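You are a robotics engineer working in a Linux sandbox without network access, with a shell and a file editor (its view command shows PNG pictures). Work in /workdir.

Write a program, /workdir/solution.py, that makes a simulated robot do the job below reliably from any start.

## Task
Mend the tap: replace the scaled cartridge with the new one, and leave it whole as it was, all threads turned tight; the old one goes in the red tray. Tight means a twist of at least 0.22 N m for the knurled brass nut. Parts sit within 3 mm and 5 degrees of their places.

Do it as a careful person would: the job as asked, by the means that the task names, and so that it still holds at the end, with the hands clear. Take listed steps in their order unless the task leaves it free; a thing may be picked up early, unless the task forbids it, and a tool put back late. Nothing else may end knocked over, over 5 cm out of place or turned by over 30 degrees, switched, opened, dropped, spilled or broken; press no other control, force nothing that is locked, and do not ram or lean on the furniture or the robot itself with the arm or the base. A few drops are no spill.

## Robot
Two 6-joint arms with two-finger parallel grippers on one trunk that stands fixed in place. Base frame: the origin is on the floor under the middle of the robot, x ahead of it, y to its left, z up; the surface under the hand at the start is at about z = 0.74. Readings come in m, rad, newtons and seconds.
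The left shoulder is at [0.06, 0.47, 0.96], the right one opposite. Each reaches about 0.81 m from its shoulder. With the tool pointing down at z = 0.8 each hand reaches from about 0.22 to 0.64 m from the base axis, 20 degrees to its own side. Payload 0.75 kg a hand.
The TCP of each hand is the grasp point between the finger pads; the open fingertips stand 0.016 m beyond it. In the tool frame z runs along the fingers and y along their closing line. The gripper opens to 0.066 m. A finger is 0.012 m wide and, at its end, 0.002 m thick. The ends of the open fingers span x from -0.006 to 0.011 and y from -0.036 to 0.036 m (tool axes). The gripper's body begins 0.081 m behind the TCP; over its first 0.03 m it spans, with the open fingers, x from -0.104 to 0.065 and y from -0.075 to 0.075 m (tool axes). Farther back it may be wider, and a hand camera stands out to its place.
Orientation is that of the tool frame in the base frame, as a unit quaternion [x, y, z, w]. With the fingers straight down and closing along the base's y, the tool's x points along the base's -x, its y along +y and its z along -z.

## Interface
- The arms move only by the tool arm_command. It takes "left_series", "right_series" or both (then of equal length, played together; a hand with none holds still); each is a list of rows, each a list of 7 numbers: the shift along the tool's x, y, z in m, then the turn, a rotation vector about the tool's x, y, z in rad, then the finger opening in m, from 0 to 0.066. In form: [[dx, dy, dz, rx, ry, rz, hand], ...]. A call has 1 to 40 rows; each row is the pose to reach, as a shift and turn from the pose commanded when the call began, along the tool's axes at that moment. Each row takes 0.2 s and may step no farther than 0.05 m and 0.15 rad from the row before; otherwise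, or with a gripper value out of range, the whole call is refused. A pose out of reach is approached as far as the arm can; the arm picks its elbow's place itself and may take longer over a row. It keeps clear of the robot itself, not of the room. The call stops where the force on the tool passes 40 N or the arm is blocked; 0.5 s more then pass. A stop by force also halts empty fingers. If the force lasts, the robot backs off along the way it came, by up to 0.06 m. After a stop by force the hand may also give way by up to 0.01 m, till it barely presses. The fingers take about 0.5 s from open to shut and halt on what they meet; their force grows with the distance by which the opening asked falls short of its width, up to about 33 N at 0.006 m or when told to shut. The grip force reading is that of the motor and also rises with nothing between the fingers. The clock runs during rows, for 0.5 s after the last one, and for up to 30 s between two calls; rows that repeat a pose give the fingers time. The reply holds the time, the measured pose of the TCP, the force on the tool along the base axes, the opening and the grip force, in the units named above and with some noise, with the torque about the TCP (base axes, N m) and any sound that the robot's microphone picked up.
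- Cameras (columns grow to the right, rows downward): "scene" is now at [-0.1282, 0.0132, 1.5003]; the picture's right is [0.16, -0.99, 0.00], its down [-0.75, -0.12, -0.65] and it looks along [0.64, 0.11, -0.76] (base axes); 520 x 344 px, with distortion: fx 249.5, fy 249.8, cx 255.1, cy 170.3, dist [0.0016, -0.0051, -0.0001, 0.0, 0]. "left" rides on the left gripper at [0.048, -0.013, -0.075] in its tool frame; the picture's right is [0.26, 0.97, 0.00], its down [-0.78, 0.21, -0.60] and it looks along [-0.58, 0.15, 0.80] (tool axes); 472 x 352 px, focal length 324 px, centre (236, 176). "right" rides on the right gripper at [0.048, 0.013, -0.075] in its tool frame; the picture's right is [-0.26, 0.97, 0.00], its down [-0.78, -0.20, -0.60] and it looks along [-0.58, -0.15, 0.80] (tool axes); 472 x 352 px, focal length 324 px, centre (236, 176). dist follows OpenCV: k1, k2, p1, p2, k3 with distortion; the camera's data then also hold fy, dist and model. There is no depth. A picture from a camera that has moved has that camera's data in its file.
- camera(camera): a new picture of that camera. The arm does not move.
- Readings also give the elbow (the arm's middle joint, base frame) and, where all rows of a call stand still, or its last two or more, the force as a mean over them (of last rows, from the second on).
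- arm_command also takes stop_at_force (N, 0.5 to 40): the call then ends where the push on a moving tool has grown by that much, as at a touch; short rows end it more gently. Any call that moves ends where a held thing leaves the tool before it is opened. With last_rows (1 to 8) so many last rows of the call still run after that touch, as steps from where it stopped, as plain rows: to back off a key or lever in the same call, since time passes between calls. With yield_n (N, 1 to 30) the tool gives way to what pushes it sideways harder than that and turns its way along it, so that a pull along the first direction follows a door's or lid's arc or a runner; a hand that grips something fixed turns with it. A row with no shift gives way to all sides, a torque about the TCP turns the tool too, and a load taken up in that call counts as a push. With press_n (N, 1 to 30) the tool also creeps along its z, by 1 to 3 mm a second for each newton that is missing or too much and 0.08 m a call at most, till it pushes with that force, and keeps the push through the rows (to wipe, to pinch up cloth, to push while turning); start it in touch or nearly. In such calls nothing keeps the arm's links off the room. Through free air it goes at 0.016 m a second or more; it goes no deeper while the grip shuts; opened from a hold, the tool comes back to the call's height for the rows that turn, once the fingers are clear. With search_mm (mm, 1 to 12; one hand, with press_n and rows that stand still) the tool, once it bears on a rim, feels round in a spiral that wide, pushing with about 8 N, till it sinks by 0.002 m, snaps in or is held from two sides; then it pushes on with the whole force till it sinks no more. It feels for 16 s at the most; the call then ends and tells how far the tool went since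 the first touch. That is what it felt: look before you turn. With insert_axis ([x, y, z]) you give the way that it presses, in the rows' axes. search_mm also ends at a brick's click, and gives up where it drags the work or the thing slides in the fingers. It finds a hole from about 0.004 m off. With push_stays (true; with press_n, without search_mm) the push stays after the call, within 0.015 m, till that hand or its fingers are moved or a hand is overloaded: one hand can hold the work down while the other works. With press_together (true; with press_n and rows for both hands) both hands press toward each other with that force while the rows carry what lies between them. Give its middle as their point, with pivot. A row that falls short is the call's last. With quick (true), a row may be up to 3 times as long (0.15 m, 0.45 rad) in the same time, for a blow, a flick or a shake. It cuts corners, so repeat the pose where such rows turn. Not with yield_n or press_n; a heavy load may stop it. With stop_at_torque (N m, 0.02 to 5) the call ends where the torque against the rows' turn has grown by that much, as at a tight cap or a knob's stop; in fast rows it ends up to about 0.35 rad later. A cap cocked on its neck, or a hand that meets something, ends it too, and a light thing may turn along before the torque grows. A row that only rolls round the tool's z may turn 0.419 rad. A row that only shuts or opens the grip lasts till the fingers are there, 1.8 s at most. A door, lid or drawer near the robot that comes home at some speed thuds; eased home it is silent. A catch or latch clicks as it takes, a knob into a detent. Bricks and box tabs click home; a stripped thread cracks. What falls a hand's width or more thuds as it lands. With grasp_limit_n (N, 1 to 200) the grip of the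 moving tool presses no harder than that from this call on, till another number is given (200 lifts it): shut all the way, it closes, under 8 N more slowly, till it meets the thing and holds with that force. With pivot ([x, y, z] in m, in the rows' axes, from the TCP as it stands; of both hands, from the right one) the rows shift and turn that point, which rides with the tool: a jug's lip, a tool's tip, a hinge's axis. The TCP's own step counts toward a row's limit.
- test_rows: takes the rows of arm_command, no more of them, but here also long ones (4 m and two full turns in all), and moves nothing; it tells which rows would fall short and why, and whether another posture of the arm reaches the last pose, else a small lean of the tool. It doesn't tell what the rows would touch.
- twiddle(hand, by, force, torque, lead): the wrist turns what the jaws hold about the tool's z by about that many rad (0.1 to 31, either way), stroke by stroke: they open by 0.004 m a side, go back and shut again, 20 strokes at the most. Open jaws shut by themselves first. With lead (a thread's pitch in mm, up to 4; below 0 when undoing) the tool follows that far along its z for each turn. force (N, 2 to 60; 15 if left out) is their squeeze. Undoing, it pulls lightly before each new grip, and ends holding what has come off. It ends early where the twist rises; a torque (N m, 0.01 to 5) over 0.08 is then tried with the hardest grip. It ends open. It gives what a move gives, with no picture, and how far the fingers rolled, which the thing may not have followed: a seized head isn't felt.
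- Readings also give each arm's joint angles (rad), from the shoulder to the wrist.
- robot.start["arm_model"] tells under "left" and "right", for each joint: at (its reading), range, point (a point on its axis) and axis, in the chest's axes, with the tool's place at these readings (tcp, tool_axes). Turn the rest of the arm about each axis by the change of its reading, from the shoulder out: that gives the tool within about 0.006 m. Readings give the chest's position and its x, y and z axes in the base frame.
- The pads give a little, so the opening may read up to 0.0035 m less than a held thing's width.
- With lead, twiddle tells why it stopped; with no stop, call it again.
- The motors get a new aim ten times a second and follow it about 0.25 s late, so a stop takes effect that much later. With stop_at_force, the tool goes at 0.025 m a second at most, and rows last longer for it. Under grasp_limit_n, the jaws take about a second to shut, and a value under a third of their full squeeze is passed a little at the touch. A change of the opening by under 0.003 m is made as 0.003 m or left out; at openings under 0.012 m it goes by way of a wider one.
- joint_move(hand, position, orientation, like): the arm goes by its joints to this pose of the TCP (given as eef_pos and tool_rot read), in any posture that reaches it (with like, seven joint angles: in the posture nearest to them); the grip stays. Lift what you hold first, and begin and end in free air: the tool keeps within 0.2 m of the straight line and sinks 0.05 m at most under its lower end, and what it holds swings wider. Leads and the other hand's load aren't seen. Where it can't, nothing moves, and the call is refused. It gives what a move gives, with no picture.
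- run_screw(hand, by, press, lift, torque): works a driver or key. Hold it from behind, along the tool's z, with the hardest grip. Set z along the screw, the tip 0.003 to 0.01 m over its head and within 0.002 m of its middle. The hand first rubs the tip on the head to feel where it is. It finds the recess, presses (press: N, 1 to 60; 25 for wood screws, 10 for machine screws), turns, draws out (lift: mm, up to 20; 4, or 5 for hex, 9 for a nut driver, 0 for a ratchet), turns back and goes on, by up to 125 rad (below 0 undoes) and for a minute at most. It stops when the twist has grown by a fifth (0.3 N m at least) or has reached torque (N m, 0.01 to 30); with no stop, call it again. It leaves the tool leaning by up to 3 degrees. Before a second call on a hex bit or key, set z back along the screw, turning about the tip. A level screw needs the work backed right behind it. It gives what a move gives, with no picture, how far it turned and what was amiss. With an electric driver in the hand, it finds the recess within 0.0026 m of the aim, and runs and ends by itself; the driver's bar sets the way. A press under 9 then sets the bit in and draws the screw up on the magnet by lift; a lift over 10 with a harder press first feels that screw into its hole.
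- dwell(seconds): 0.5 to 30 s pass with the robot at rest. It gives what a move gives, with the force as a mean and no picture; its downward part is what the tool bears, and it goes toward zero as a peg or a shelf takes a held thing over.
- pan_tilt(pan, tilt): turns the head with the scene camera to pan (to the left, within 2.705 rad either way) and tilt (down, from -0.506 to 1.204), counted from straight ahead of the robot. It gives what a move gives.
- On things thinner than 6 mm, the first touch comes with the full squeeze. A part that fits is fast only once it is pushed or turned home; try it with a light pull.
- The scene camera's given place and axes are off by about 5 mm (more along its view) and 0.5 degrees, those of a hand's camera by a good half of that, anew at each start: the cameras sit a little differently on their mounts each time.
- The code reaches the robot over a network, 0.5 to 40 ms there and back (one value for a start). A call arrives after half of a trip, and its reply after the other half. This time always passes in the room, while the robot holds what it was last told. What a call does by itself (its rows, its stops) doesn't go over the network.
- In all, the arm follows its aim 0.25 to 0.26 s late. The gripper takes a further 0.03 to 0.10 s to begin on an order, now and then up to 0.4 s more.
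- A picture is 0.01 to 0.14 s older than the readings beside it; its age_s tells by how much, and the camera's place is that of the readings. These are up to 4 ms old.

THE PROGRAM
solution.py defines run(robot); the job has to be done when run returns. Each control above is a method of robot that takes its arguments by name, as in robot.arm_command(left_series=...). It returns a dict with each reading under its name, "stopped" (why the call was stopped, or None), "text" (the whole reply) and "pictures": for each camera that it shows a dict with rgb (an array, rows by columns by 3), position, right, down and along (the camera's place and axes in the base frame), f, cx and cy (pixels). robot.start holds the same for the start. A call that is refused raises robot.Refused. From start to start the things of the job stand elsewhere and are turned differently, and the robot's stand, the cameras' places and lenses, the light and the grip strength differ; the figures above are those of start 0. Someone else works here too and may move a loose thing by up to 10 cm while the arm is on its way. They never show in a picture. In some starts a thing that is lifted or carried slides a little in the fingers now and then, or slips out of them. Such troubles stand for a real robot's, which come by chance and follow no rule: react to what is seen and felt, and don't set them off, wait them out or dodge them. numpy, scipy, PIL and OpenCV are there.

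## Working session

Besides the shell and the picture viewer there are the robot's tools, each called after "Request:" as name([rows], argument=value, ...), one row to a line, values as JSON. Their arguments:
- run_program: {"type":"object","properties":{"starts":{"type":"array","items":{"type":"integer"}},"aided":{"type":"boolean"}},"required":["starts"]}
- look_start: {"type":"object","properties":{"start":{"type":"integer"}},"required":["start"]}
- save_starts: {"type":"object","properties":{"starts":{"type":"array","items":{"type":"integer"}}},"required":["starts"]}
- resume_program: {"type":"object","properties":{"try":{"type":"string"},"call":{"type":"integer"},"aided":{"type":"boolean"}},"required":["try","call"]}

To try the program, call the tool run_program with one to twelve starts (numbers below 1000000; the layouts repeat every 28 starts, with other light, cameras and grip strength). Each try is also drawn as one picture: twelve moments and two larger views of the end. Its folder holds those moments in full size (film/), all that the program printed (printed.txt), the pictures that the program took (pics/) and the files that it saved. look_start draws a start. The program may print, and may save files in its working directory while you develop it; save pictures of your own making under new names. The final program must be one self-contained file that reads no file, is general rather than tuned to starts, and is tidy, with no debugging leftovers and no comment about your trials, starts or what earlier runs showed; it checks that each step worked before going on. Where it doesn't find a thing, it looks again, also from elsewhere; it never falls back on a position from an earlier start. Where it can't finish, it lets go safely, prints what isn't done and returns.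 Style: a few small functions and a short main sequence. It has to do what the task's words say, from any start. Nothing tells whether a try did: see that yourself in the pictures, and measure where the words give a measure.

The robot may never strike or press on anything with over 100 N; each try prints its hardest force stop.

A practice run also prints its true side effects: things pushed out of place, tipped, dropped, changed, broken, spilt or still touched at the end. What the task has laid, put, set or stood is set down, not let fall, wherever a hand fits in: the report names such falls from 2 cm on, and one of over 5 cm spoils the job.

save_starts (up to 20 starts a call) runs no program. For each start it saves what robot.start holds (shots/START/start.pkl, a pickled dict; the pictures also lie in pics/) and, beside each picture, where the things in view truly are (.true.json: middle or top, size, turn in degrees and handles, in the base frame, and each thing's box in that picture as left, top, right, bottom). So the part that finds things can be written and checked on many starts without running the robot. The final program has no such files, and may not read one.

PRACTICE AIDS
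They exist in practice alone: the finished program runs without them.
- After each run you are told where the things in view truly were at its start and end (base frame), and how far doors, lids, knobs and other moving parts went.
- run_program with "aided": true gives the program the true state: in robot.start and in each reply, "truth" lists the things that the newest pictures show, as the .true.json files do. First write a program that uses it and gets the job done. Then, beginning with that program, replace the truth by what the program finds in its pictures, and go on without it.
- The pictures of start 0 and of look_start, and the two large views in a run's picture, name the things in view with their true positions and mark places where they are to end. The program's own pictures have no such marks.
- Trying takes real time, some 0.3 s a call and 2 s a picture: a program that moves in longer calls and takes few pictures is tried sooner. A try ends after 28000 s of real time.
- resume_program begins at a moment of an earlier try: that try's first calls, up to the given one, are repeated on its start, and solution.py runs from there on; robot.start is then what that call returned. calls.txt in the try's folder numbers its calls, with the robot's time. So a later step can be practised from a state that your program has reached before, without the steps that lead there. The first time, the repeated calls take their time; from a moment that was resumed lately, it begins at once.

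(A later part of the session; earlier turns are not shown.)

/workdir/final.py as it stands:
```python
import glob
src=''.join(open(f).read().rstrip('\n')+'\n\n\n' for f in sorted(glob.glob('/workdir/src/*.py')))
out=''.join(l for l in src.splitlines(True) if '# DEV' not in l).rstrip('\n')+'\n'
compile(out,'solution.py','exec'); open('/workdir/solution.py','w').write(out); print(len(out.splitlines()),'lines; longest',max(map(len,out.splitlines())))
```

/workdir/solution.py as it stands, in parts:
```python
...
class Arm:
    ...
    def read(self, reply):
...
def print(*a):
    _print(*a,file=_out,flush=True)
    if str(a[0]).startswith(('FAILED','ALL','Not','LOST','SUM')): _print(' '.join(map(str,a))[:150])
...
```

Request:
run_program(starts=[3000,3001,3002,3003,3004,3005,3006,3007,3008,3009,3010,3011], aided=true)

```text
start 3000: the program ran to its end; ended at 726 s after 487 calls; force stops 0; side effects: none; picture: runs/041_start3000/film.png
truly, at the start (base frame, m): new cartridge middle [0.367, -0.047, 0.774], turned 16.0 degrees; chrome shroud middle [0.512, 0.08, 0.831], turned -90.0 degrees; tap lever middle [0.478, 0.08, 0.866], turned -90.0 degrees; red tray top [0.463, 0.261, 0.744], turned -66.0 degrees; red tray middle [0.463, 0.261, 0.752], turned -66.0 degrees; leaflet middle [0.727, 0.194, 0.873], turned -93.0 degrees; valve head middle [0.517, 0.52, 0.767], turned -90.0 degrees; valve head middle [0.437, 0.56, 0.767], turned -90.0 degrees
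truly, at the end (base frame, m): chrome shroud middle [0.512, 0.08, 0.831], turned -90.0 degrees; tap lever middle [0.478, 0.081, 0.866], turned -91.0 degrees; scaled cartridge middle [0.453, 0.259, 0.778], turned -116.0 degrees; red tray top [0.463, 0.261, 0.744], turned -66.0 degrees; valve head middle [0.437, 0.56, 0.767], turned -90.0 degrees; valve head middle [0.517, 0.52, 0.767], turned -90.0 degrees; red tray middle [0.463, 0.261, 0.752], turned -66.0 degrees; valve head middle [0.517, 0.6, 0.767], turned -90.0 degrees
LOST t598.3 p[-150.7   47.3   75.5] tilt[ 8.4 -2.1] yaw-13.4 F[ 2.5 -2.8  3.9] M[0.18 0.24 0.06] w64.7 ff0.1
ALL DONE
SUM 13 steps 1 wiggles

start 3001: the program ran to its end; ended at 663 s after 431 calls; force stops 0; side effects: none; picture: runs/041_start3001/film.png
truly, at the start (base frame, m): new cartridge middle [0.389, -0.038, 0.774], turned -38.0 degrees; chrome shroud middle [0.412, 0.13, 0.831], turned -90.0 degrees; tap lever middle [0.378, 0.13, 0.866], turned -90.0 degrees; red tray top [0.331, 0.256, 0.744], turned -120.0 degrees; red tray middle [0.331, 0.256, 0.752], turned -120.0 degrees; leaflet middle [0.651, 0.215, 0.873], turned -94.0 degrees; valve head middle [0.417, 0.57, 0.767], turned -90.0 degrees; thermometer middle [0.507, 0.58, 0.76], turned -90.0 degrees; valve head middle [0.337, 0.61, 0.767], turned -90.0 degrees; drilled block middle [0.507, 0.615, 0.751], turned -90.0 degrees; air vent middle [0.507, 0.65, 0.783], turned -90.0 degrees; valve head middle [0.417, 0.65, 0.767], turned -90.0 degrees
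truly, at the end (base frame, m): chrome shroud middle [0.412, 0.13, 0.831], turned -89.0 degrees; tap lever middle [0.378, 0.13, 0.866], turned -90.0 degrees; scaled cartridge middle [0.33, 0.253, 0.778], turned -129.0 degrees; red tray top [0.331, 0.256, 0.744], turned -120.0 degrees; valve head middle [0.337, 0.61, 0.767], turned -90.0 degrees; valve head middle [0.417, 0.57, 0.767], turned -90.0 degrees; red tray middle [0.331, 0.256, 0.752], turned -120.0 degrees; valve head middle [0.417, 0.65, 0.767], turned -90.0 degrees; thermometer middle [0.507, 0.58, 0.76], turned -90.0 degrees; air vent middle [0.507, 0.65, 0.783], turned -90.0 degrees; drilled block middle [0.507, 0.615, 0.751], turned -90.0 degrees
LOST t319.0 p[ -27.3 -162.7  112.1] tilt[ 6.9 -5.4] yaw-38.6 F[ 2.3 -4.3  4.4] M[ 0.2   0.21 -0.04] w27.0 ff0.0
ALL DONE
SUM 12 steps 1 wiggles

start 3002: the program ran to its end; ended at 680 s after 462 calls; force stops 0; side effects: none; picture: runs/041_start3002/film.png
truly, at the start (base frame, m): new cartridge middle [0.429, -0.136, 0.774], turned -18.0 degrees; chrome shroud middle [0.362, -0.02, 0.831], turned -90.0 degrees; tap lever middle [0.328, -0.02, 0.866], turned -90.0 degrees; red tray top [0.357, 0.161, 0.744], turned -104.0 degrees; red tray middle [0.357, 0.161, 0.752], turned -104.0 degrees; leaflet middle [0.592, 0.046, 0.873], turned -90.0 degrees; valve head middle [0.367, 0.42, 0.767], turned -90.0 degrees; thermometer middle [0.457, 0.43, 0.76], turned -90.0 degrees; valve head middle [0.287, 0.46, 0.767], turned -90.0 degrees
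truly, at the end (base frame, m): chrome shroud middle [0.362, -0.02, 0.831], turned -91.0 degrees; tap lever middle [0.328, -0.019, 0.866], turned -91.0 degrees; scaled cartridge middle [0.344, 0.151, 0.778], turned -115.0 degrees; red tray top [0.357, 0.161, 0.744], turned -104.0 degrees; valve head middle [0.287, 0.46, 0.767], turned -90.0 degrees; valve head middle [0.367, 0.42, 0.767], turned -90.0 degrees; valve head middle [0.367, 0.5, 0.767], turned -90.0 degrees; air vent middle [0.457, 0.5, 0.783], turned -90.0 degrees; thermometer middle [0.457, 0.43, 0.76], turned -90.0 degrees; drilled block middle [0.457, 0.465, 0.751], turned -90.0 degrees; red tray middle [0.357, 0.161, 0.752], turned -104.0 degrees
ALL DONE
SUM 12 steps 1 wiggles

start 3003: the program ran to its end; ended at 688 s after 461 calls; force stops 0; side effects: none; picture: runs/041_start3003/film.png
truly, at the start (base frame, m): new cartridge middle [0.284, -0.097, 0.774], turned 42.0 degrees; chrome shroud middle [0.412, -0.07, 0.831], turned -90.0 degrees; tap lever middle [0.378, -0.07, 0.866], turned -90.0 degrees; red tray top [0.335, 0.156, 0.744], turned -81.0 degrees; red tray middle [0.335, 0.156, 0.752], turned -81.0 degrees; valve head middle [0.417, 0.37, 0.767], turned -90.0 degrees; valve head middle [0.337, 0.41, 0.767], turned -90.0 degrees; thermometer middle [0.507, 0.38, 0.76], turned -90.0 degrees; valve head middle [0.417, 0.45, 0.767], turned -90.0 degrees; drilled block middle [0.507, 0.415, 0.751], turned -90.0 degrees; air vent middle [0.507, 0.45, 0.783], turned -90.0 degrees; leaflet middle [0.63, -0.138, 0.873], turned -84.0 degrees
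truly, at the end (base frame, m): chrome shroud middle [0.412, -0.07, 0.831], turned -89.0 degrees; tap lever middle [0.378, -0.07, 0.866], turned -90.0 degrees; scaled cartridge middle [0.33, 0.157, 0.778], turned -110.0 degrees; red tray top [0.335, 0.156, 0.744], turned -81.0 degrees; valve head middle [0.337, 0.41, 0.767], turned -90.0 degrees; valve head middle [0.417, 0.45, 0.767], turned -90.0 degrees; valve head middle [0.417, 0.37, 0.767], turned -90.0 degrees; air vent middle [0.507, 0.45, 0.783], turned -90.0 degrees; thermometer middle [0.507, 0.38, 0.76], turned -90.0 degrees; drilled block middle [0.507, 0.415, 0.751], turned -90.0 degrees; red tray middle [0.335, 0.156, 0.752], turned -81.0 degrees
ALL DONE
SUM 12 steps 0 wiggles

start 3004: the program ran to its end; ended at 765 s after 500 calls; force stops 0; side effects: none; picture: runs/041_start3004/film.png
truly, at the start (base frame, m): new cartridge middle [0.335, -0.129, 0.774], turned 60.0 degrees; chrome shroud middle [0.462, 0.08, 0.831], turned -90.0 degrees; tap lever middle [0.428, 0.08, 0.866], turned -90.0 degrees; red tray top [0.395, 0.3, 0.744], turned -115.0 degrees; red tray middle [0.395, 0.3, 0.752], turned -115.0 degrees; leaflet middle [0.657, 0.027, 0.873], turned -95.0 degrees; valve head middle [0.467, 0.52, 0.767], turned -90.0 degrees; valve head middle [0.387, 0.56, 0.767], turned -90.0 degrees; thermometer middle [0.557, 0.53, 0.76], turned -90.0 degrees
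truly, at the end (base frame, m): chrome shroud middle [0.462, 0.08, 0.831], turned -90.0 degrees; tap lever middle [0.428, 0.08, 0.866], turned -90.0 degrees; scaled cartridge middle [0.386, 0.296, 0.778], turned -119.0 degrees; red tray top [0.395, 0.3, 0.744], turned -115.0 degrees; valve head middle [0.387, 0.56, 0.767], turned -90.0 degrees; valve head middle [0.467, 0.52, 0.767], turned -90.0 degrees; red tray middle [0.395, 0.3, 0.752], turned -115.0 degrees; valve head middle [0.467, 0.6, 0.767], turned -90.0 degrees; thermometer middle [0.557, 0.53, 0.76], turned -90.0 degrees; air vent middle [0.557, 0.6, 0.783], turned -90.0 degrees
truly, parts that move: element tester range dial turns from 0 (shut) to 150 (open) degrees: 0 at the start, 0 to 0 on the way, 0 at the end
LOST t670.4 p[ 98.4 262.1  40.7] tilt[ 0.  -0.1] yaw59.6 F[ 7.3 -2.   0.1] M[0.1  0.25 0.02] w0.0 ff25.9 stopped in row 2 (left hand): the held thing 
ALL DONE
SUM 13 steps 0 wiggles

start 3005: the program ran to its end; ended at 721 s after 467 calls; force stops 0; side effects: none; picture: runs/041_start3005/film.png
truly, at the start (base frame, m): new cartridge middle [0.411, -0.146, 0.774], turned 159.0 degrees; chrome shroud middle [0.462, 0.03, 0.831], turned -90.0 degrees; tap lever middle [0.428, 0.03, 0.866], turned -90.0 degrees; red tray top [0.349, 0.232, 0.744], turned -95.0 degrees; red tray middle [0.349, 0.232, 0.752], turned -95.0 degrees
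truly, at the end (base frame, m): chrome shroud middle [0.462, 0.03, 0.831], turned -90.0 degrees; tap lever middle [0.428, 0.03, 0.866], turned -90.0 degrees; scaled cartridge middle [0.339, 0.234, 0.778], turned -131.0 degrees; red tray top [0.349, 0.232, 0.744], turned -95.0 degrees; valve head middle [0.387, 0.51, 0.767], turned -90.0 degrees; valve head middle [0.467, 0.47, 0.767], turned -90.0 degrees; valve head middle [0.467, 0.55, 0.767], turned -90.0 degrees; red tray middle [0.349, 0.232, 0.752], turned -95.0 degrees; air vent middle [0.557, 0.55, 0.783], turned -90.0 degrees; thermometer middle [0.557, 0.48, 0.76], turned -90.0 degrees; drilled block middle [0.557, 0.515, 0.751], turned -90.0 degrees
ALL DONE
SUM 12 steps 0 wiggles

start 3006: the program ran to its end; ended at 699 s after 464 calls; force stops 0; side effects: none; picture: runs/041_start3006/film.png
truly, at the start (base frame, m): new cartridge middle [0.365, -0.301, 0.774], turned 124.0 degrees; chrome shroud middle [0.462, -0.07, 0.831], turned -90.0 degrees; tap lever middle [0.428, -0.07, 0.866], turned -90.0 degrees; red tray top [0.392, 0.142, 0.744], turned -114.0 degrees; red tray middle [0.392, 0.142, 0.752], turned -114.0 degrees; leaflet middle [0.666, -0.077, 0.873], turned -93.0 degrees
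truly, at the end (base frame, m): chrome shroud middle [0.462, -0.07, 0.831], turned -90.0 degrees; tap lever middle [0.428, -0.07, 0.866], turned -91.0 degrees; scaled cartridge middle [0.385, 0.137, 0.778], turned 154.0 degrees; red tray top [0.392, 0.142, 0.744], turned -114.0 degrees; valve head middle [0.387, 0.41, 0.767], turned -90.0 degrees; valve head middle [0.467, 0.45, 0.767], turned -90.0 degrees; valve head middle [0.467, 0.37, 0.767], turned -90.0 degrees; air vent middle [0.557, 0.45, 0.783], turned -90.0 degrees; thermometer middle [0.557, 0.38, 0.76], turned -90.0 degrees; drilled block middle [0.557, 0.415, 0.751], turned -90.0 degrees
ALL DONE
SUM 12 steps 0 wiggles

start 3007: the program ran to its end; ended at 719 s after 474 calls; force stops 0; side effects: none; picture: runs/041_start3007/film.png
truly, at the start (base frame, m): new cartridge middle [0.299, -0.161, 0.774], turned -164.0 degrees; chrome shroud middle [0.412, -0.07, 0.831], turned -90.0 degrees; tap lever middle [0.378, -0.07, 0.866], turned -90.0 degrees; red tray top [0.374, 0.145, 0.744], turned -104.0 degrees; red tray middle [0.374, 0.145, 0.752], turned -104.0 degrees; leaflet middle [0.623, -0.03, 0.873], turned -85.0 degrees; valve head middle [0.417, 0.37, 0.767], turned -90.0 degrees; valve head middle [0.337, 0.41, 0.767], turned -90.0 degrees; thermometer middle [0.507, 0.38, 0.76], turned -90.0 degrees; valve head middle [0.417, 0.45, 0.767], turned -90.0 degrees; drilled block middle [0.507, 0.415, 0.751], turned -90.0 degrees; air vent middle [0.507, 0.45, 0.783], turned -90.0 degrees
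truly, at the end (base frame, m): chrome shroud middle [0.412, -0.07, 0.831], turned -90.0 degrees; tap lever middle [0.378, -0.07, 0.866], turned -90.0 degrees; scaled cartridge middle [0.365, 0.142, 0.778], turned -25.0 degrees; red tray top [0.374, 0.145, 0.744], turned -104.0 degrees; valve head middle [0.337, 0.41, 0.767], turned -90.0 degrees; valve head middle [0.417, 0.45, 0.767], turned -90.0 degrees; valve head middle [0.417, 0.37, 0.767], turned -90.0 degrees; air vent middle [0.507, 0.45, 0.783], turned -90.0 degrees; thermometer middle [0.507, 0.38, 0.76], turned -90.0 degrees; drilled block middle [0.507, 0.415, 0.751], turned -90.0 degrees; red tray middle [0.374, 0.145, 0.752], turned -104.0 degrees
LOST t430.9 p[  86.6 -227.9   68.4] tilt[0.4 0.1] yaw-21.2 F[1.4 1.  4.8] M[-0.13  0.26  0.01] w65.0 ff0.1
ALL DONE
SUM 13 steps 0 wiggles

start 3008: the program ran to its end; ended at 612 s after 406 calls; force stops 0; side effects: none; picture: runs/041_start3008/film.png
truly, at the start (base frame, m): new cartridge middle [0.534, -0.191, 0.774], turned 7.0 degrees; chrome shroud middle [0.462, -0.22, 0.831], turned -90.0 degrees; tap lever middle [0.428, -0.22, 0.866], turned -90.0 degrees; red tray top [0.349, -0.022, 0.744], turned -104.0 degrees; red tray middle [0.349, -0.022, 0.752], turned -104.0 degrees; valve head middle [0.387, 0.26, 0.767], turned -90.0 degrees; valve head middle [0.467, 0.22, 0.767], turned -90.0 degrees; leaflet middle [0.694, -0.27, 0.873], turned -86.0 degrees; valve head middle [0.467, 0.3, 0.767], turned -90.0 degrees; thermometer middle [0.557, 0.23, 0.76], turned -90.0 degrees
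truly, at the end (base frame, m): chrome shroud middle [0.462, -0.22, 0.831], turned -90.0 degrees; tap lever middle [0.428, -0.22, 0.866], turned -90.0 degrees; scaled cartridge middle [0.342, -0.019, 0.778], turned -33.0 degrees; red tray top [0.349, -0.022, 0.744], turned -104.0 degrees; valve head middle [0.387, 0.26, 0.767], turned -90.0 degrees; valve head middle [0.467, 0.3, 0.767], turned -90.0 degrees; valve head middle [0.467, 0.22, 0.767], turned -90.0 degrees; air vent middle [0.557, 0.3, 0.783], turned -90.0 degrees
ALL DONE
SUM 11 steps 0 wiggles

start 3009: the program ran to its end; ended at 754 s after 490 calls; force stops 0; side effects: none; picture: runs/041_start3009/film.png
truly, at the start (base frame, m): new cartridge middle [0.277, -0.219, 0.774], turned 107.0 degrees; chrome shroud middle [0.412, -0.07, 0.831], turned -90.0 degrees; tap lever middle [0.378, -0.07, 0.866], turned -90.0 degrees; red tray top [0.391, 0.17, 0.744], turned -108.0 degrees; red tray middle [0.391, 0.17, 0.752], turned -108.0 degrees; leaflet middle [0.612, -0.001, 0.873], turned -85.0 degrees; valve head middle [0.417, 0.37, 0.767], turned -90.0 degrees; valve head middle [0.337, 0.41, 0.767], turned -90.0 degrees; thermometer middle [0.507, 0.38, 0.76], turned -90.0 degrees; valve head middle [0.417, 0.45, 0.767], turned -90.0 degrees; drilled block middle [0.507, 0.415, 0.751], turned -90.0 degrees; air vent middle [0.507, 0.45, 0.783], turned -90.0 degrees
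truly, at the end (base frame, m): chrome shroud middle [0.412, -0.07, 0.831], turned -90.0 degrees; tap lever middle [0.378, -0.07, 0.866], turned -91.0 degrees; scaled cartridge middle [0.391, 0.167, 0.778], turned -133.0 degrees; red tray top [0.391, 0.17, 0.744], turned -108.0 degrees; valve head middle [0.337, 0.41, 0.767], turned -90.0 degrees; valve head middle [0.417, 0.45, 0.767], turned -90.0 degrees; valve head middle [0.417, 0.37, 0.767], turned -90.0 degrees; air vent middle [0.507, 0.45, 0.783], turned -90.0 degrees; thermometer middle [0.507, 0.38, 0.76], turned -90.0 degrees; drilled block middle [0.507, 0.415, 0.751], turned -90.0 degrees; red tray middle [0.391, 0.17, 0.752], turned -108.0 degrees
LOST t265.5 p[  2.1  -0.5 121.5] tilt[-0.2 -0.1] yaw0.6 F[-3.1 -2.5 -0.3] M[ 0.17 -0.11  0.02] w23.4 ff32.9
ALL DONE
SUM 13 steps 0 wiggles

start 3010: the program ran to its end; ended at 745 s after 473 calls; force stops 0; side effects: none; picture: runs/041_start3010/film.png
truly, at the start (base frame, m): new cartridge middle [0.44, -0.247, 0.774], turned 22.0 degrees; chrome shroud middle [0.462, -0.07, 0.831], turned -90.0 degrees; tap lever middle [0.428, -0.07, 0.866], turned -90.0 degrees; red tray top [0.466, 0.123, 0.744], turned -96.0 degrees; red tray middle [0.466, 0.123, 0.752], turned -96.0 degrees; leaflet middle [0.664, -0.129, 0.873], turned -88.0 degrees
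truly, at the end (base frame, m): chrome shroud middle [0.462, -0.07, 0.831], turned -90.0 degrees; tap lever middle [0.428, -0.07, 0.866], turned -90.0 degrees; scaled cartridge middle [0.455, 0.114, 0.778], turned 58.0 degrees; red tray top [0.466, 0.123, 0.744], turned -96.0 degrees; valve head middle [0.387, 0.41, 0.767], turned -90.0 degrees; valve head middle [0.467, 0.45, 0.767], turned -90.0 degrees; valve head middle [0.467, 0.37, 0.767], turned -90.0 degrees; air vent middle [0.557, 0.45, 0.783], turned -90.0 degrees; thermometer middle [0.557, 0.38, 0.76], turned -90.0 degrees; drilled block middle [0.557, 0.415, 0.751], turned -90.0 degrees
LOST t342.3 p[-160.8    1.7  112.7] tilt[ 5.3 -2.9] yaw-29.3 F[ 1.7 -5.4  4.3] M[0.26 0.06 0.01] w27.1 ff0.0
ALL DONE
SUM 13 steps 0 wiggles

start 3011: the program ran to its end; ended at 719 s after 476 calls; force stops 0; side effects: none; picture: runs/041_start3011/film.png
truly, at the start (base frame, m): new cartridge middle [0.322, -0.138, 0.774], turned 124.0 degrees; chrome shroud middle [0.412, 0.03, 0.831], turned -90.0 degrees; tap lever middle [0.378, 0.03, 0.866], turned -90.0 degrees; red tray top [0.429, 0.245, 0.744], turned -115.0 degrees; red tray middle [0.429, 0.245, 0.752], turned -115.0 degrees; leaflet middle [0.654, -0.028, 0.873], turned -95.0 degrees; valve head middle [0.417, 0.47, 0.767], turned -90.0 degrees
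truly, at the end (base frame, m): chrome shroud middle [0.412, 0.03, 0.831], turned -90.0 degrees; tap lever middle [0.378, 0.031, 0.866], turned -91.0 degrees; scaled cartridge middle [0.426, 0.244, 0.778], turned -120.0 degrees; red tray top [0.429, 0.245, 0.744], turned -115.0 degrees; valve head middle [0.337, 0.51, 0.767], turned -90.0 degrees; valve head middle [0.417, 0.47, 0.767], turned -90.0 degrees; valve head middle [0.417, 0.55, 0.767], turned -90.0 degrees; air vent middle [0.507, 0.55, 0.783], turned -90.0 degrees; thermometer middle [0.507, 0.48, 0.76], turned -90.0 degrees; drilled block middle [0.507, 0.515, 0.751], turned -90.0 degrees; red tray middle [0.429, 0.245, 0.752], turned -115.0 degrees
truly, parts that move: element tester range dial turns from 0 (shut) to 150 (open) degrees: 0 at the start, 0 to 0 on the way, 0 at the end
ALL DONE
SUM 12 steps 0 wiggles
```

```bash
cd /workdir && for s in 3004 3009; do echo == $s; grep -B4 -A14 '^LOST' runs/041_start$s/log.txt | grep -v '^CP' | cut -c1-230 | head -24; done; for d in runs/041_*; do echo $d $(grep '^tight' $d/log.txt | tail -1 | grep -o 'M\[[^]]*\]') $(grep -c '^tight' $d/log.txt) $(grep -c '^stroke' $d/log.txt) $(grep -o 'heard[^;]*' $d/log.txt | sort | uniq -c | tr '\n' ' '); done
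```

```text
== 3004
   SEEN see lever 0.70 p[ 97.7 263.6   1.2] yaw59.6 tilt[-0.   0.5] moved[0.2 0.4 0.3] TRUTHERR[1.2 0.4 1.7] 1 truetilt 0 call 431
shut t667.0 p[ 97.3 262.8  19.7] tilt[-0.2  0. ] yaw59.4 F[ 0.6  0.3 -0.5] M[0.06 0.26 0.  ] w46.4 ff32.9
  slide 9 lift t667.9 p[ 96.8 262.6  24.9] tilt[-0.7  0.1] yaw59.4 F[-1.   0.5 -8. ] M[ 0.   -0.27 -0.06] w46.4 ff32.5 err[-0.5 -0.1  5.2] [ 0.1  0.5 -0. ]
  slide 14 lift t668.8 p[ 97.3 263.2  31.1] tilt[-0.5  0.2] yaw59.4 F[ 9.9 -1.9 -7.4] M[-0.16 -0.24  0.  ] w46.4 ff33.0 err[ 0.   0.4 11.4] [ 0.2  0.3 -0. ]
LOST t670.4 p[ 98.4 262.1  40.7] tilt[ 0.  -0.1] yaw59.6 F[ 7.3 -2.   0.1] M[0.1  0.25 0.02] w0.0 ff25.9 stopped in row 2 (left hand): the held thing left the tool; the commanded pose is now the measured one
STEP put_on lever
   SEEN scan True lever 0.66 p[101.2 268.5   0.2] yaw59.4 tilt[ 0. -0.] moved[  2.3   5.6 -22. ] TRUTHERR[1.2 0.  0.7] -1 truetilt 0 call 445
   SEEN scan True lever 0.65 p[100.5 269.8  -2.7] yaw59.8 tilt[0. 0.] moved[  1.7   6.9 -25. ] TRUTHERR[ 0.5  1.3 -2.2] -0 truetilt 0 call 447
   SEEN scan True lever 0.69 p[101.5 268.3   1.3] yaw60.7 tilt[-0.1 -0.1] moved[  2.6   5.4 -20.9] TRUTHERR[ 1.5 -0.2  1.8] 1 truetilt 0 call 450
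   SEEN see lever 0.65 p[101.6 268.7   0.6] yaw60.2 tilt[-0.2  0.3] moved[ 0.1  0.4 -0.7] TRUTHERR[1.6 0.2 1.1] 0 truetilt 0 call 454
  slide 14 trim[-0.6  0.3] t714.6 p[102.7 268.2  35.6] tilt[ 0.2 -0.3] yaw60.2 F[ 3.3 -0.7  4.2] M[ 0.14  0.25 -0.03] w65.8 ff0.0 err[ 1.1 -0.6 16.1] [-0.3 -0.2  0. ]
  slide 6 trim[-1.3  0.4] t715.5 p[102.9 268.5  27. ] tilt[ 0.3 -0.2] yaw60.3 F[3.3 0.  4. ] M[-0.03  0.25  0.06] w65.8 ff0.1 err[ 1.4 -0.3  7.5] [-0.2 -0.3  0.1]
  slide 0 trim[-0.8  0.1] t716.5 p[100.6 269.3  19.8] tilt[-0.3  0.4] yaw60.4 F[-2.1  0.9  4.4] M[0.01 0.26 0.03] w65.8 ff0.0 err[-0.9  0.6  0.3] [0.4 0.3 0.2]
   SEEN see lever 0.70 p[101.6 268.9   1. ] yaw60.4 tilt[-0.2  0.3] moved[0.1 0.3 0.4] TRUTHERR[1.6 0.5 1.5] 0 truetilt 0 call 459
shut t718.8 p[100.7 269.1  19.9] tilt[-0.3  0.3] yaw60.4 F[ 2.3 -0.9  0. ] M[0.02 0.21 0.01] w46.7 ff33.2
  slide 9 lift t719.7 p[ 99.3 269.   26.1] tilt[-0.8  0.3] yaw60.2 F[-2.1  0.5 -6.6] M[ 0.08 -0.22 -0.04] w46.7 ff33.0 err[-1.3 -0.1  6.3] [ 0.   0.5 -0.2]
  slide 15 lift t720.6 p[ 98.9 269.7  31.5] tilt[-0.9  0.5] yaw60.5 F[ 9.8 -2.4 -8.5] M[-0.12 -0.25  0.  ] w46.7 ff33.1 err[-1.8  0.6 11.6] [0.2 0.6 0.1]
  slide 21 lift t721.6 p[ 98.9 269.4  36.9] tilt[-0.8  0.4] yaw60.5 F[ 8.4 -1.2 -7.3] M[ 0.01 -0.28 -0.06] w46.7 ff32.5 err[-1.8  0.3 17.1] [0.1 0.5 0.1]
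== 3009
  slide 0 trim[-0.5 -0.2] t262.1 p[  1.6  -1.1 122.8] tilt[-0.1 -0.2] yaw-1.9 F[-0.2 -0.5  3.9] M[-0.14  0.21 -0.01] w26.6 ff0.1 err[-0.1 -0.8 -0. ] [-0.2  0.1 -0.2]
   SEEN see old cartridge 0.59 p[ 2.6 -0.4 55.5] yaw0.7 tilt[0.1 0.3] moved[ 1.  -0.1 -0.3] TRUTHERR[ 2.1 -0.4 -4.5] 1 truetilt 0 call 177
  slide 0 trim[0.1 0.1] t263.4 p[  2.4  -0.2 121.6] tilt[-0.1 -0. ] yaw0.6 F[-12.1 -12.7  -0.2] M[-0.1   0.   -0.03] w26.6 ff0.1 err[-0.3 -0.1 -0.9] [-0.   0.1 -0.1]
shut t265.5 p[  2.1  -0.5 121.5] tilt[-0.2 -0.1] yaw0.6 F[-3.1 -2.5 -0.3] M[ 0.17 -0.11  0.02] w23.4 ff32.9
LOST t265.5 p[  2.1  -0.5 121.5] tilt[-0.2 -0.1] yaw0.6 F[-3.1 -2.5 -0.3] M[ 0.17 -0.11  0.02] w23.4 ff32.9
STEP discard old cartridge
   SEEN scan True old cartridge 0.68 p[-3.3 -1.  60.5] yaw-1.9 tilt[ 2.5 -0.5] moved[-5.8 -0.5  5. ] TRUTHERR[-3.8  0.   0.5] -2 truetilt 1 call 188
   SEEN see old cartridge 0.73 p[-1.8 -0.4 58.4] yaw-5.9 tilt[ 2.3 -0.3] moved[ 1.5  0.6 -2.1] TRUTHERR[-2.3  0.6 -1.6] -6 truetilt 1 call 193
  slide 14 trim[-0.5 -0.3] t288.1 p[  1.7  -0.1 140.7] tilt[0.2 0.2] yaw83.8 F[2.3 4.5 3.7] M[-0.3   0.11  0.01] w27.0 ff0.0 err[ 1.   0.6 15.4] [ 0.2 -0.2 -0.3]
  slide 6 trim[-0.7 -0.7] t289.0 p[  1.    0.1 132.6] tilt[0.  0.3] yaw84.0 F[3.  2.7 4.1] M[-0.26  0.14 -0.04] w27.0 ff0.1 err[0.4 0.8 7.3] [ 0.3 -0.  -0.2]
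  slide 0 trim[-0.8 -0.8] t289.9 p[  1.   -0.6 125.7] tilt[ 0.1 -0.1] yaw84.5 F[3.6 4.8 4.6] M[-0.19  0.24 -0.11] w27.0 ff0.1 err[0.3 0.1 0.4] [-0.1 -0.1  0.4]
   SEEN see old cartridge 0.66 p[-0.6 -0.3 58.8] yaw-4.7 tilt[ 0.9 -0.3] moved[1.2 0.1 0.5] TRUTHERR[-1.1  0.7 -1.2] -5 truetilt 1 call 198
shut t292.4 p[  0.5  -1.4 125.5] tilt[ 0.1 -0.3] yaw84.8 F[-2.4 -2.9  0.1] M[0.06 0.09 0.08] w8.2 ff33.3
  slide 9 lift t293.4 p[ -0.5  -2.1 128.8] tilt[-0.4 -0.8] yaw85.1 F[ -4.3  -3.5 -12.9] M[ 0.29 -0.25  0.09] w8.0 ff32.7 err[-1.  -0.7  3.3] [-0.5  0.5  0.3]
  slide 12 lift t294.3 p[ -0.6  -2.2 130.2] tilt[-0.5 -0.9] yaw85.0 F[ -3.1  -3.5 -13.4] M[ 0.3  -0.31  0.08] w8.0 ff33.1 err[-1.1 -0.8  4.8] [-0.6  0.6  0.2]
  slide 18 lift t297.5 p[  1.1  -3.1 140.1] tilt[-0.3 -0.6] yaw84.5 F[15.9 15.2 -2.6] M[-0.33  0.35 -0.02] w8.0 ff32.7 err[ 0.6 -1.7 14.7] [-0.3  0.4 -0.2]
  slide 28 lift t300.6 p[  1.6  -1.5 153.5] tilt[ 0.3 -0.3] yaw84.8 F[14.7 16.9 -1.3] M[-0.13  0.12  0.04] w8.0 ff32.7 err[ 1.1 -0.1 28.1] [-0.1 -0.2  0.1]
   SEEN hand [0.56, 0.56, 0.57] old cartridge 0.56 p[-143.9  -33.4  129.1] yaw-64.9 tilt[-0.1 -0.4] moved[-0.3  0.1 -0.8] TRUTHERR[-0.6  0.9 -1.9] 0 truetilt 0 call 209
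runs/041_start3000 M[-0.19 0.16 0.44] 5 8 2 heard: pop 2 heard: snap
runs/041_start3001 M[-0.1 -0.42 0.47] 6 8 2 heard: pop 1 heard: snap
runs/041_start3002 M[ 0.39 -0.21 0.47] 5 8 2 heard: pop 2 heard: snap
runs/041_start3003 M[-0.2 0.2 0.48] 6 8 2 heard: pop 2 heard: snap
runs/041_start3004 M[0.08 0.02 0.46] 7 8 2 heard: pop 2 heard: snap
runs/041_start3005 M[-0.31 -0.32 0.48] 6 8 2 heard: pop 2 heard: snap
runs/041_start3006 M[ 0.42 -0.21 0.46] 5 8 2 heard: pop 2 heard: snap
runs/041_start3007 M[0.24 0.06 0.45] 5 8 2 heard: pop 2 heard: snap
runs/041_start3008 M[0.14 0.15 0.43] 5 8 2 heard: pop 2 heard: snap
runs/041_start3009 M[0.05 0.03 0.45] 5 8 2 heard: pop 2 heard: snap
runs/041_start3010 M[ 0.31 -0.2 0.46] 5 8 2 heard: pop 2 heard: snap
runs/041_start3011 M[-0.21 -0.24 0.45] 5 8 2 heard: pop 2 heard: snap
```

View /workdir/runs/041_start3004/film.png

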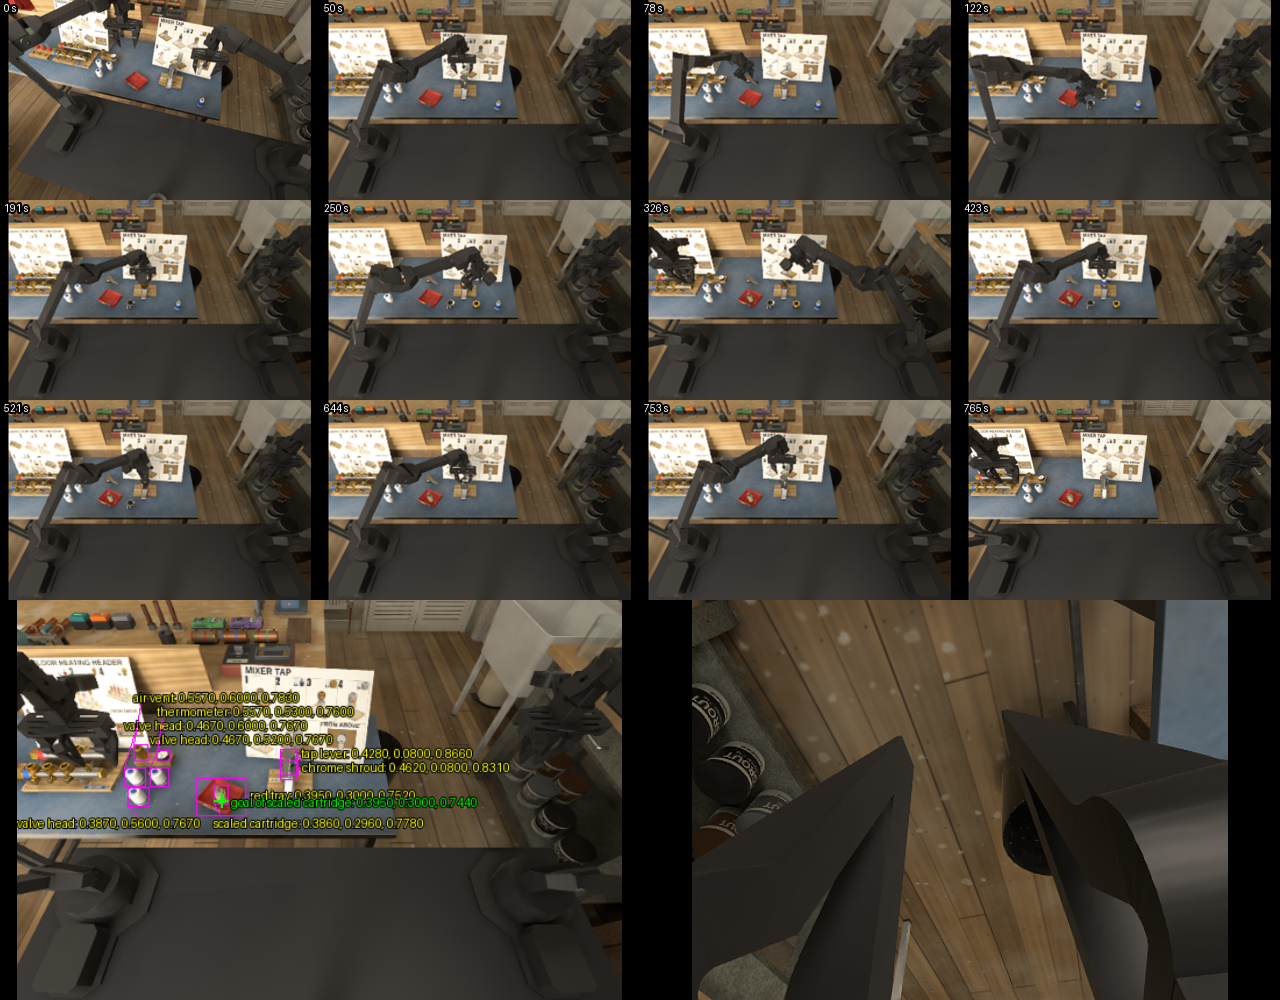

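```bash
cd /workdir && for s in 3000 3008; do sed -n '/STEP tighten/,/STEP put_on shroud/p' runs/041_start$s/log.txt | grep -E '^(stroke|tight|   SEEN)' | cut -c1-175; done; grep -E '^(break|stroke)' runs/041_start3000/log.txt | head -4 | cut -c1-150
```

```text
   SEEN see nut 0.88 p[ 0.4 -1.1 78.3] yaw0.0 tilt[-0.1  0.3] moved[ 0.4 -1.1 -0.1] TRUTHERR[ 0.4 -1.1  0.8] -113 truetilt 0 call 335
   SEEN see nut 0.80 p[ 0.7 -1.3 77.5] yaw0.1 tilt[-0.2  0.3] moved[ 0.4 -0.2 -0.8] TRUTHERR[ 0.7 -1.3 -0. ] -113 truetilt 0 call 340
stroke t500.6 p[-0.   0.  95.1] tilt[ 2.6 -2.7] yaw170.7 F[-18.5  14.3   1.4] M[-0.29 -0.3   0.06] w45.7 ff32.8 err[-0.5  0.9 -6.4] [-3.3  2.7 62.3]
stroke t524.3 p[-0.2 -0.3 91.7] tilt[ 2.4 -2.5] yaw170.6 F[-18.1  14.1   0.9] M[-0.43 -0.23  0.06] w45.8 ff32.1 err[-0.6  0.6 -9.8] [-2.9  2.7 62.3]
stroke t555.9 p[ 1.3 -0.3 95.3] tilt[ 2.4 -2.3] yaw170.9 F[-2.7  3.9  6.1] M[-0.03 -0.17  0.06] w45.8 ff33.2 err[ 0.9  0.6 -6.1] [-2.8  2.7 62.5]
stroke t580.8 p[ 0.1  0.8 93.8] tilt[ 2.3 -2.5] yaw-88.9 F[ 15.2 -13.    5. ] M[ 0.21  0.64 -0.3 ] w45.7 ff31.8 err[-0.4  1.8 -7.7] [ -7.    6.9 162.5] stopped in row 20 (left
tight t581.7 p[ 0.   0.8 93.8] tilt[ 2.3 -2.5] yaw-88.8 F[-1.6  1.9  2.6] M[-0.07  0.29 -0.09] w45.7 ff32.4 err[-0.4  1.7 -7.7] [ -7.    6.9 162.6]
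tight t582.6 p[ 0.   0.8 93.8] tilt[ 2.3 -2.5] yaw-88.8 F[-5.5  4.2  1. ] M[-0.11  0.12  0.09] w45.7 ff32.4 err[-0.4  1.7 -7.7] [ -7.    6.9 162.5]
tight t583.5 p[ 0.   0.8 93.8] tilt[ 2.3 -2.5] yaw-88.8 F[-6.4  5.  -0.1] M[-0.15  0.15  0.24] w45.7 ff31.9 err[-0.4  1.7 -7.7] [ -7.    6.9 162.5]
tight t584.5 p[ 0.   0.8 93.8] tilt[ 2.3 -2.6] yaw-88.9 F[-7.6  5.   0.3] M[-0.21  0.04  0.42] w45.7 ff31.9 err[-0.4  1.7 -7.7] [ -7.    6.9 162.5]
tight t585.4 p[ 0.   0.8 93.8] tilt[ 2.3 -2.6] yaw-89.4 F[-8.7  7.4  0.5] M[-0.19  0.16  0.44] w45.7 ff31.8 err[-0.4  1.7 -7.7] [ -7.    6.9 162. ]
   SEEN see nut 0.83 p[-0.2  1.2 75.2] yaw-0.0 tilt[-0. -0.] moved[-0.2  1.2  1.7] TRUTHERR[-0.2  1.2  2.7] -114 truetilt 0 call 385
   SEEN see nut 0.89 p[ 0.8 -0.  78.4] yaw-0.0 tilt[-0.  0.] moved[ 0.8 -0.   0.2] TRUTHERR[ 0.8 -0.   0.9] -111 truetilt 0 call 280
   SEEN see nut 0.84 p[ 1.  -0.1 77.3] yaw-0.0 tilt[0. 0.] moved[ 0.1 -0.1 -1.1] TRUTHERR[ 1.  -0.1 -0.2] -111 truetilt 0 call 285
stroke t421.8 p[  0.9   1.4 100.1] tilt[0.4 0.6] yaw-116.9 F[-5.5 -1.7  5.6] M[-0.34 -0.15  0.12] w45.4 ff33.3 err[-0.1  1.5 -1.1] [ 0.4 -0.7 62.8]
stroke t443.2 p[ 0.5  0.5 97.9] tilt[0.3 0.7] yaw-117.6 F[-5.7 -2.3  3.5] M[-0.11 -0.2   0.05] w45.6 ff32.9 err[-0.4  0.7 -3.3] [ 0.5 -0.7 62.1]
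stroke t474.8 p[ 0.8  0.6 94.8] tilt[0.3 0.8] yaw-117.4 F[-9.6 -5.8  2.3] M[ 0.1  -0.54  0.04] w45.6 ff31.7 err[-0.2  0.8 -6.4] [ 0.5 -0.7 62.3]
stroke t499.5 p[ 0.6 -0.  96.8] tilt[-0.   0.1] yaw-22.9 F[-7.8 -3.2 -1.3] M[ 0.39 -0.36 -0.07] w45.6 ff30.6 err[-0.4  0.1 -4.5] [  0.1  -0.2 156.7] stopped in row 22 (right h
tight t500.4 p[ 0.6 -0.  96.8] tilt[-0.   0.1] yaw-22.9 F[-7.5 -4.4 -0.4] M[ 0.34 -0.4   0.09] w45.6 ff30.9 err[-0.4  0.1 -4.5] [  0.1  -0.2 156.7]
tight t501.3 p[ 0.6 -0.  96.8] tilt[-0.   0.1] yaw-22.9 F[-6.8 -3.9 -0.3] M[ 0.3  -0.32  0.14] w45.6 ff31.3 err[-0.4  0.1 -4.5] [  0.1  -0.2 156.7]
tight t502.2 p[ 0.6 -0.  96.8] tilt[-0.   0.1] yaw-22.9 F[-4.8 -4.   0. ] M[ 0.27 -0.22  0.34] w45.6 ff31.2 err[-0.4  0.1 -4.5] [  0.1  -0.2 156.7]
tight t503.2 p[ 0.3 -0.1 96.7] tilt[-0.1  0.1] yaw-23.2 F[-6.5 -3.5 -0.1] M[ 0.16 -0.16  0.4 ] w45.6 ff31.3 err[-0.6  0.1 -4.5] [  0.2  -0.  156.5]
tight t504.1 p[ 0.4 -0.  96.8] tilt[ 0.1 -0.1] yaw-24.0 F[2.8 1.3 0.2] M[0.14 0.15 0.43] w45.6 ff31.0 err[-0.6  0.1 -4.5] [ -0.1   0.1 155.7]
   SEEN see nut 0.85 p[-0.7  0.7 73.4] yaw0.0 tilt[0.1 0. ] moved[-0.7  0.7 -0.1] TRUTHERR[-0.7  0.7  0.9] -111 truetilt 0 call 326
break t144.5 p[  2.2   0.6 100.5] tilt[ 3.2 -2.1] yaw-173.4 F[ 1.6 -0.4  0. ] M[ 0.88  0.12 -0.06] w46.1 ff33.3
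stroke t150.2 p[  0.8  -2.3 101.3] tilt[ 3.  -2.4] yaw107.6 F[ 5.3 -5.1  2.2] M[ 0.35  0.08 -0.11] w45.8 ff32.8
break t164.6 p[ 0.4  0.1 96.3] tilt[ 2.5 -1.9] yaw-173.0 F[-16.7  12.6  -2.8] M[-0.09 -0.35 -0.06] w46.6 ff32.9
stroke t170.3 p[ 0.  -0.6 97.3] tilt[ 2.5 -2. ] yaw107.7 F[ 7.6 -7.7  0.9] M[ 0.24  0.04 -0.03] w46.4 ff32.8
```

```bash
cd /workdir && cp -r src src_c7 && grep -n '.\{121,\}' src/*.py | grep -v '# DEV' | cut -c1-190; python3 final.py; python3 -m pyflakes solution.py 2>&1 | head; python3 - <<'EOF'
import re,ast
s=open('/workdir/solution.py').read(); t=ast.parse(s)
names=[n.name for n in ast.walk(t) if isinstance(n,(ast.FunctionDef,ast.ClassDef))]+[x.id for n in t.body if isinstance(n,ast.Assign) for x in ast.walk(n.targets[0]) if isinstance(x,ast.Name)]
print([n for n in names if len(re.findall(r'\b'+n+r'\b',s))<2])
print(sorted([(n.end_lineno-n.lineno+1,n.name) for n in ast.walk(t) if isinstance(n,ast.FunctionDef)])[::-1][:12])
EOF
```

```text
src/b_arm.py:132:        """By how much the aim must lead each joint to turn it one way (1, -1) or neither (0), under the arm's weight."""
src/c_view.py:55:    return (np.abs(warm + 0.14) < 0.16 * slack) & (np.abs(red + 0.07) < 0.09 * slack) & (bright > 45 / slack) & (bright < 160)
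src/d_parts.py:85:            Part('nut', 73.5, 18, 45.6, 10, [(22.8, 0), (22.9, 29.9), (22, 31), (12.9, 31.1)], (is_brass, 17.5, 31), travel=4),
src/d_parts.py:188:    leans = [standing] + [rot(turn(k * np.pi / 4) @ [lean, 0, 0]) @ standing for lean in (0.2, 0.4, 0.65) for k in range(8)]
src/d_parts.py:209:            T, sure = spun(view, part, fit_part(view, part, spun(view, part, T)[0], TILTED if on_tap(T) else STANDING)[0])
src/g_skills.py:62:    for target in last + [(0, 0, 0), (0, 0.17, 0), (0, -0.17, 0), (0.14, 0, 0), (-0.12, 0, 0), (0, 0.32, 0), (0, -0.32, 0)]:
1487 lines; longest 127
python3.13: No module named pyflakes
[]
[(35, 'fit_model'), (27, 'calibrate'), (24, 'tighten'), (23, 'free_spots'), (22, 'discard'), (21, 'set_up'), (21, 'scan'), (20, 'unscrew'), (19, 'search'), (18, 'part_marks'), (18, 'insert'), (17, '__init__')]
```

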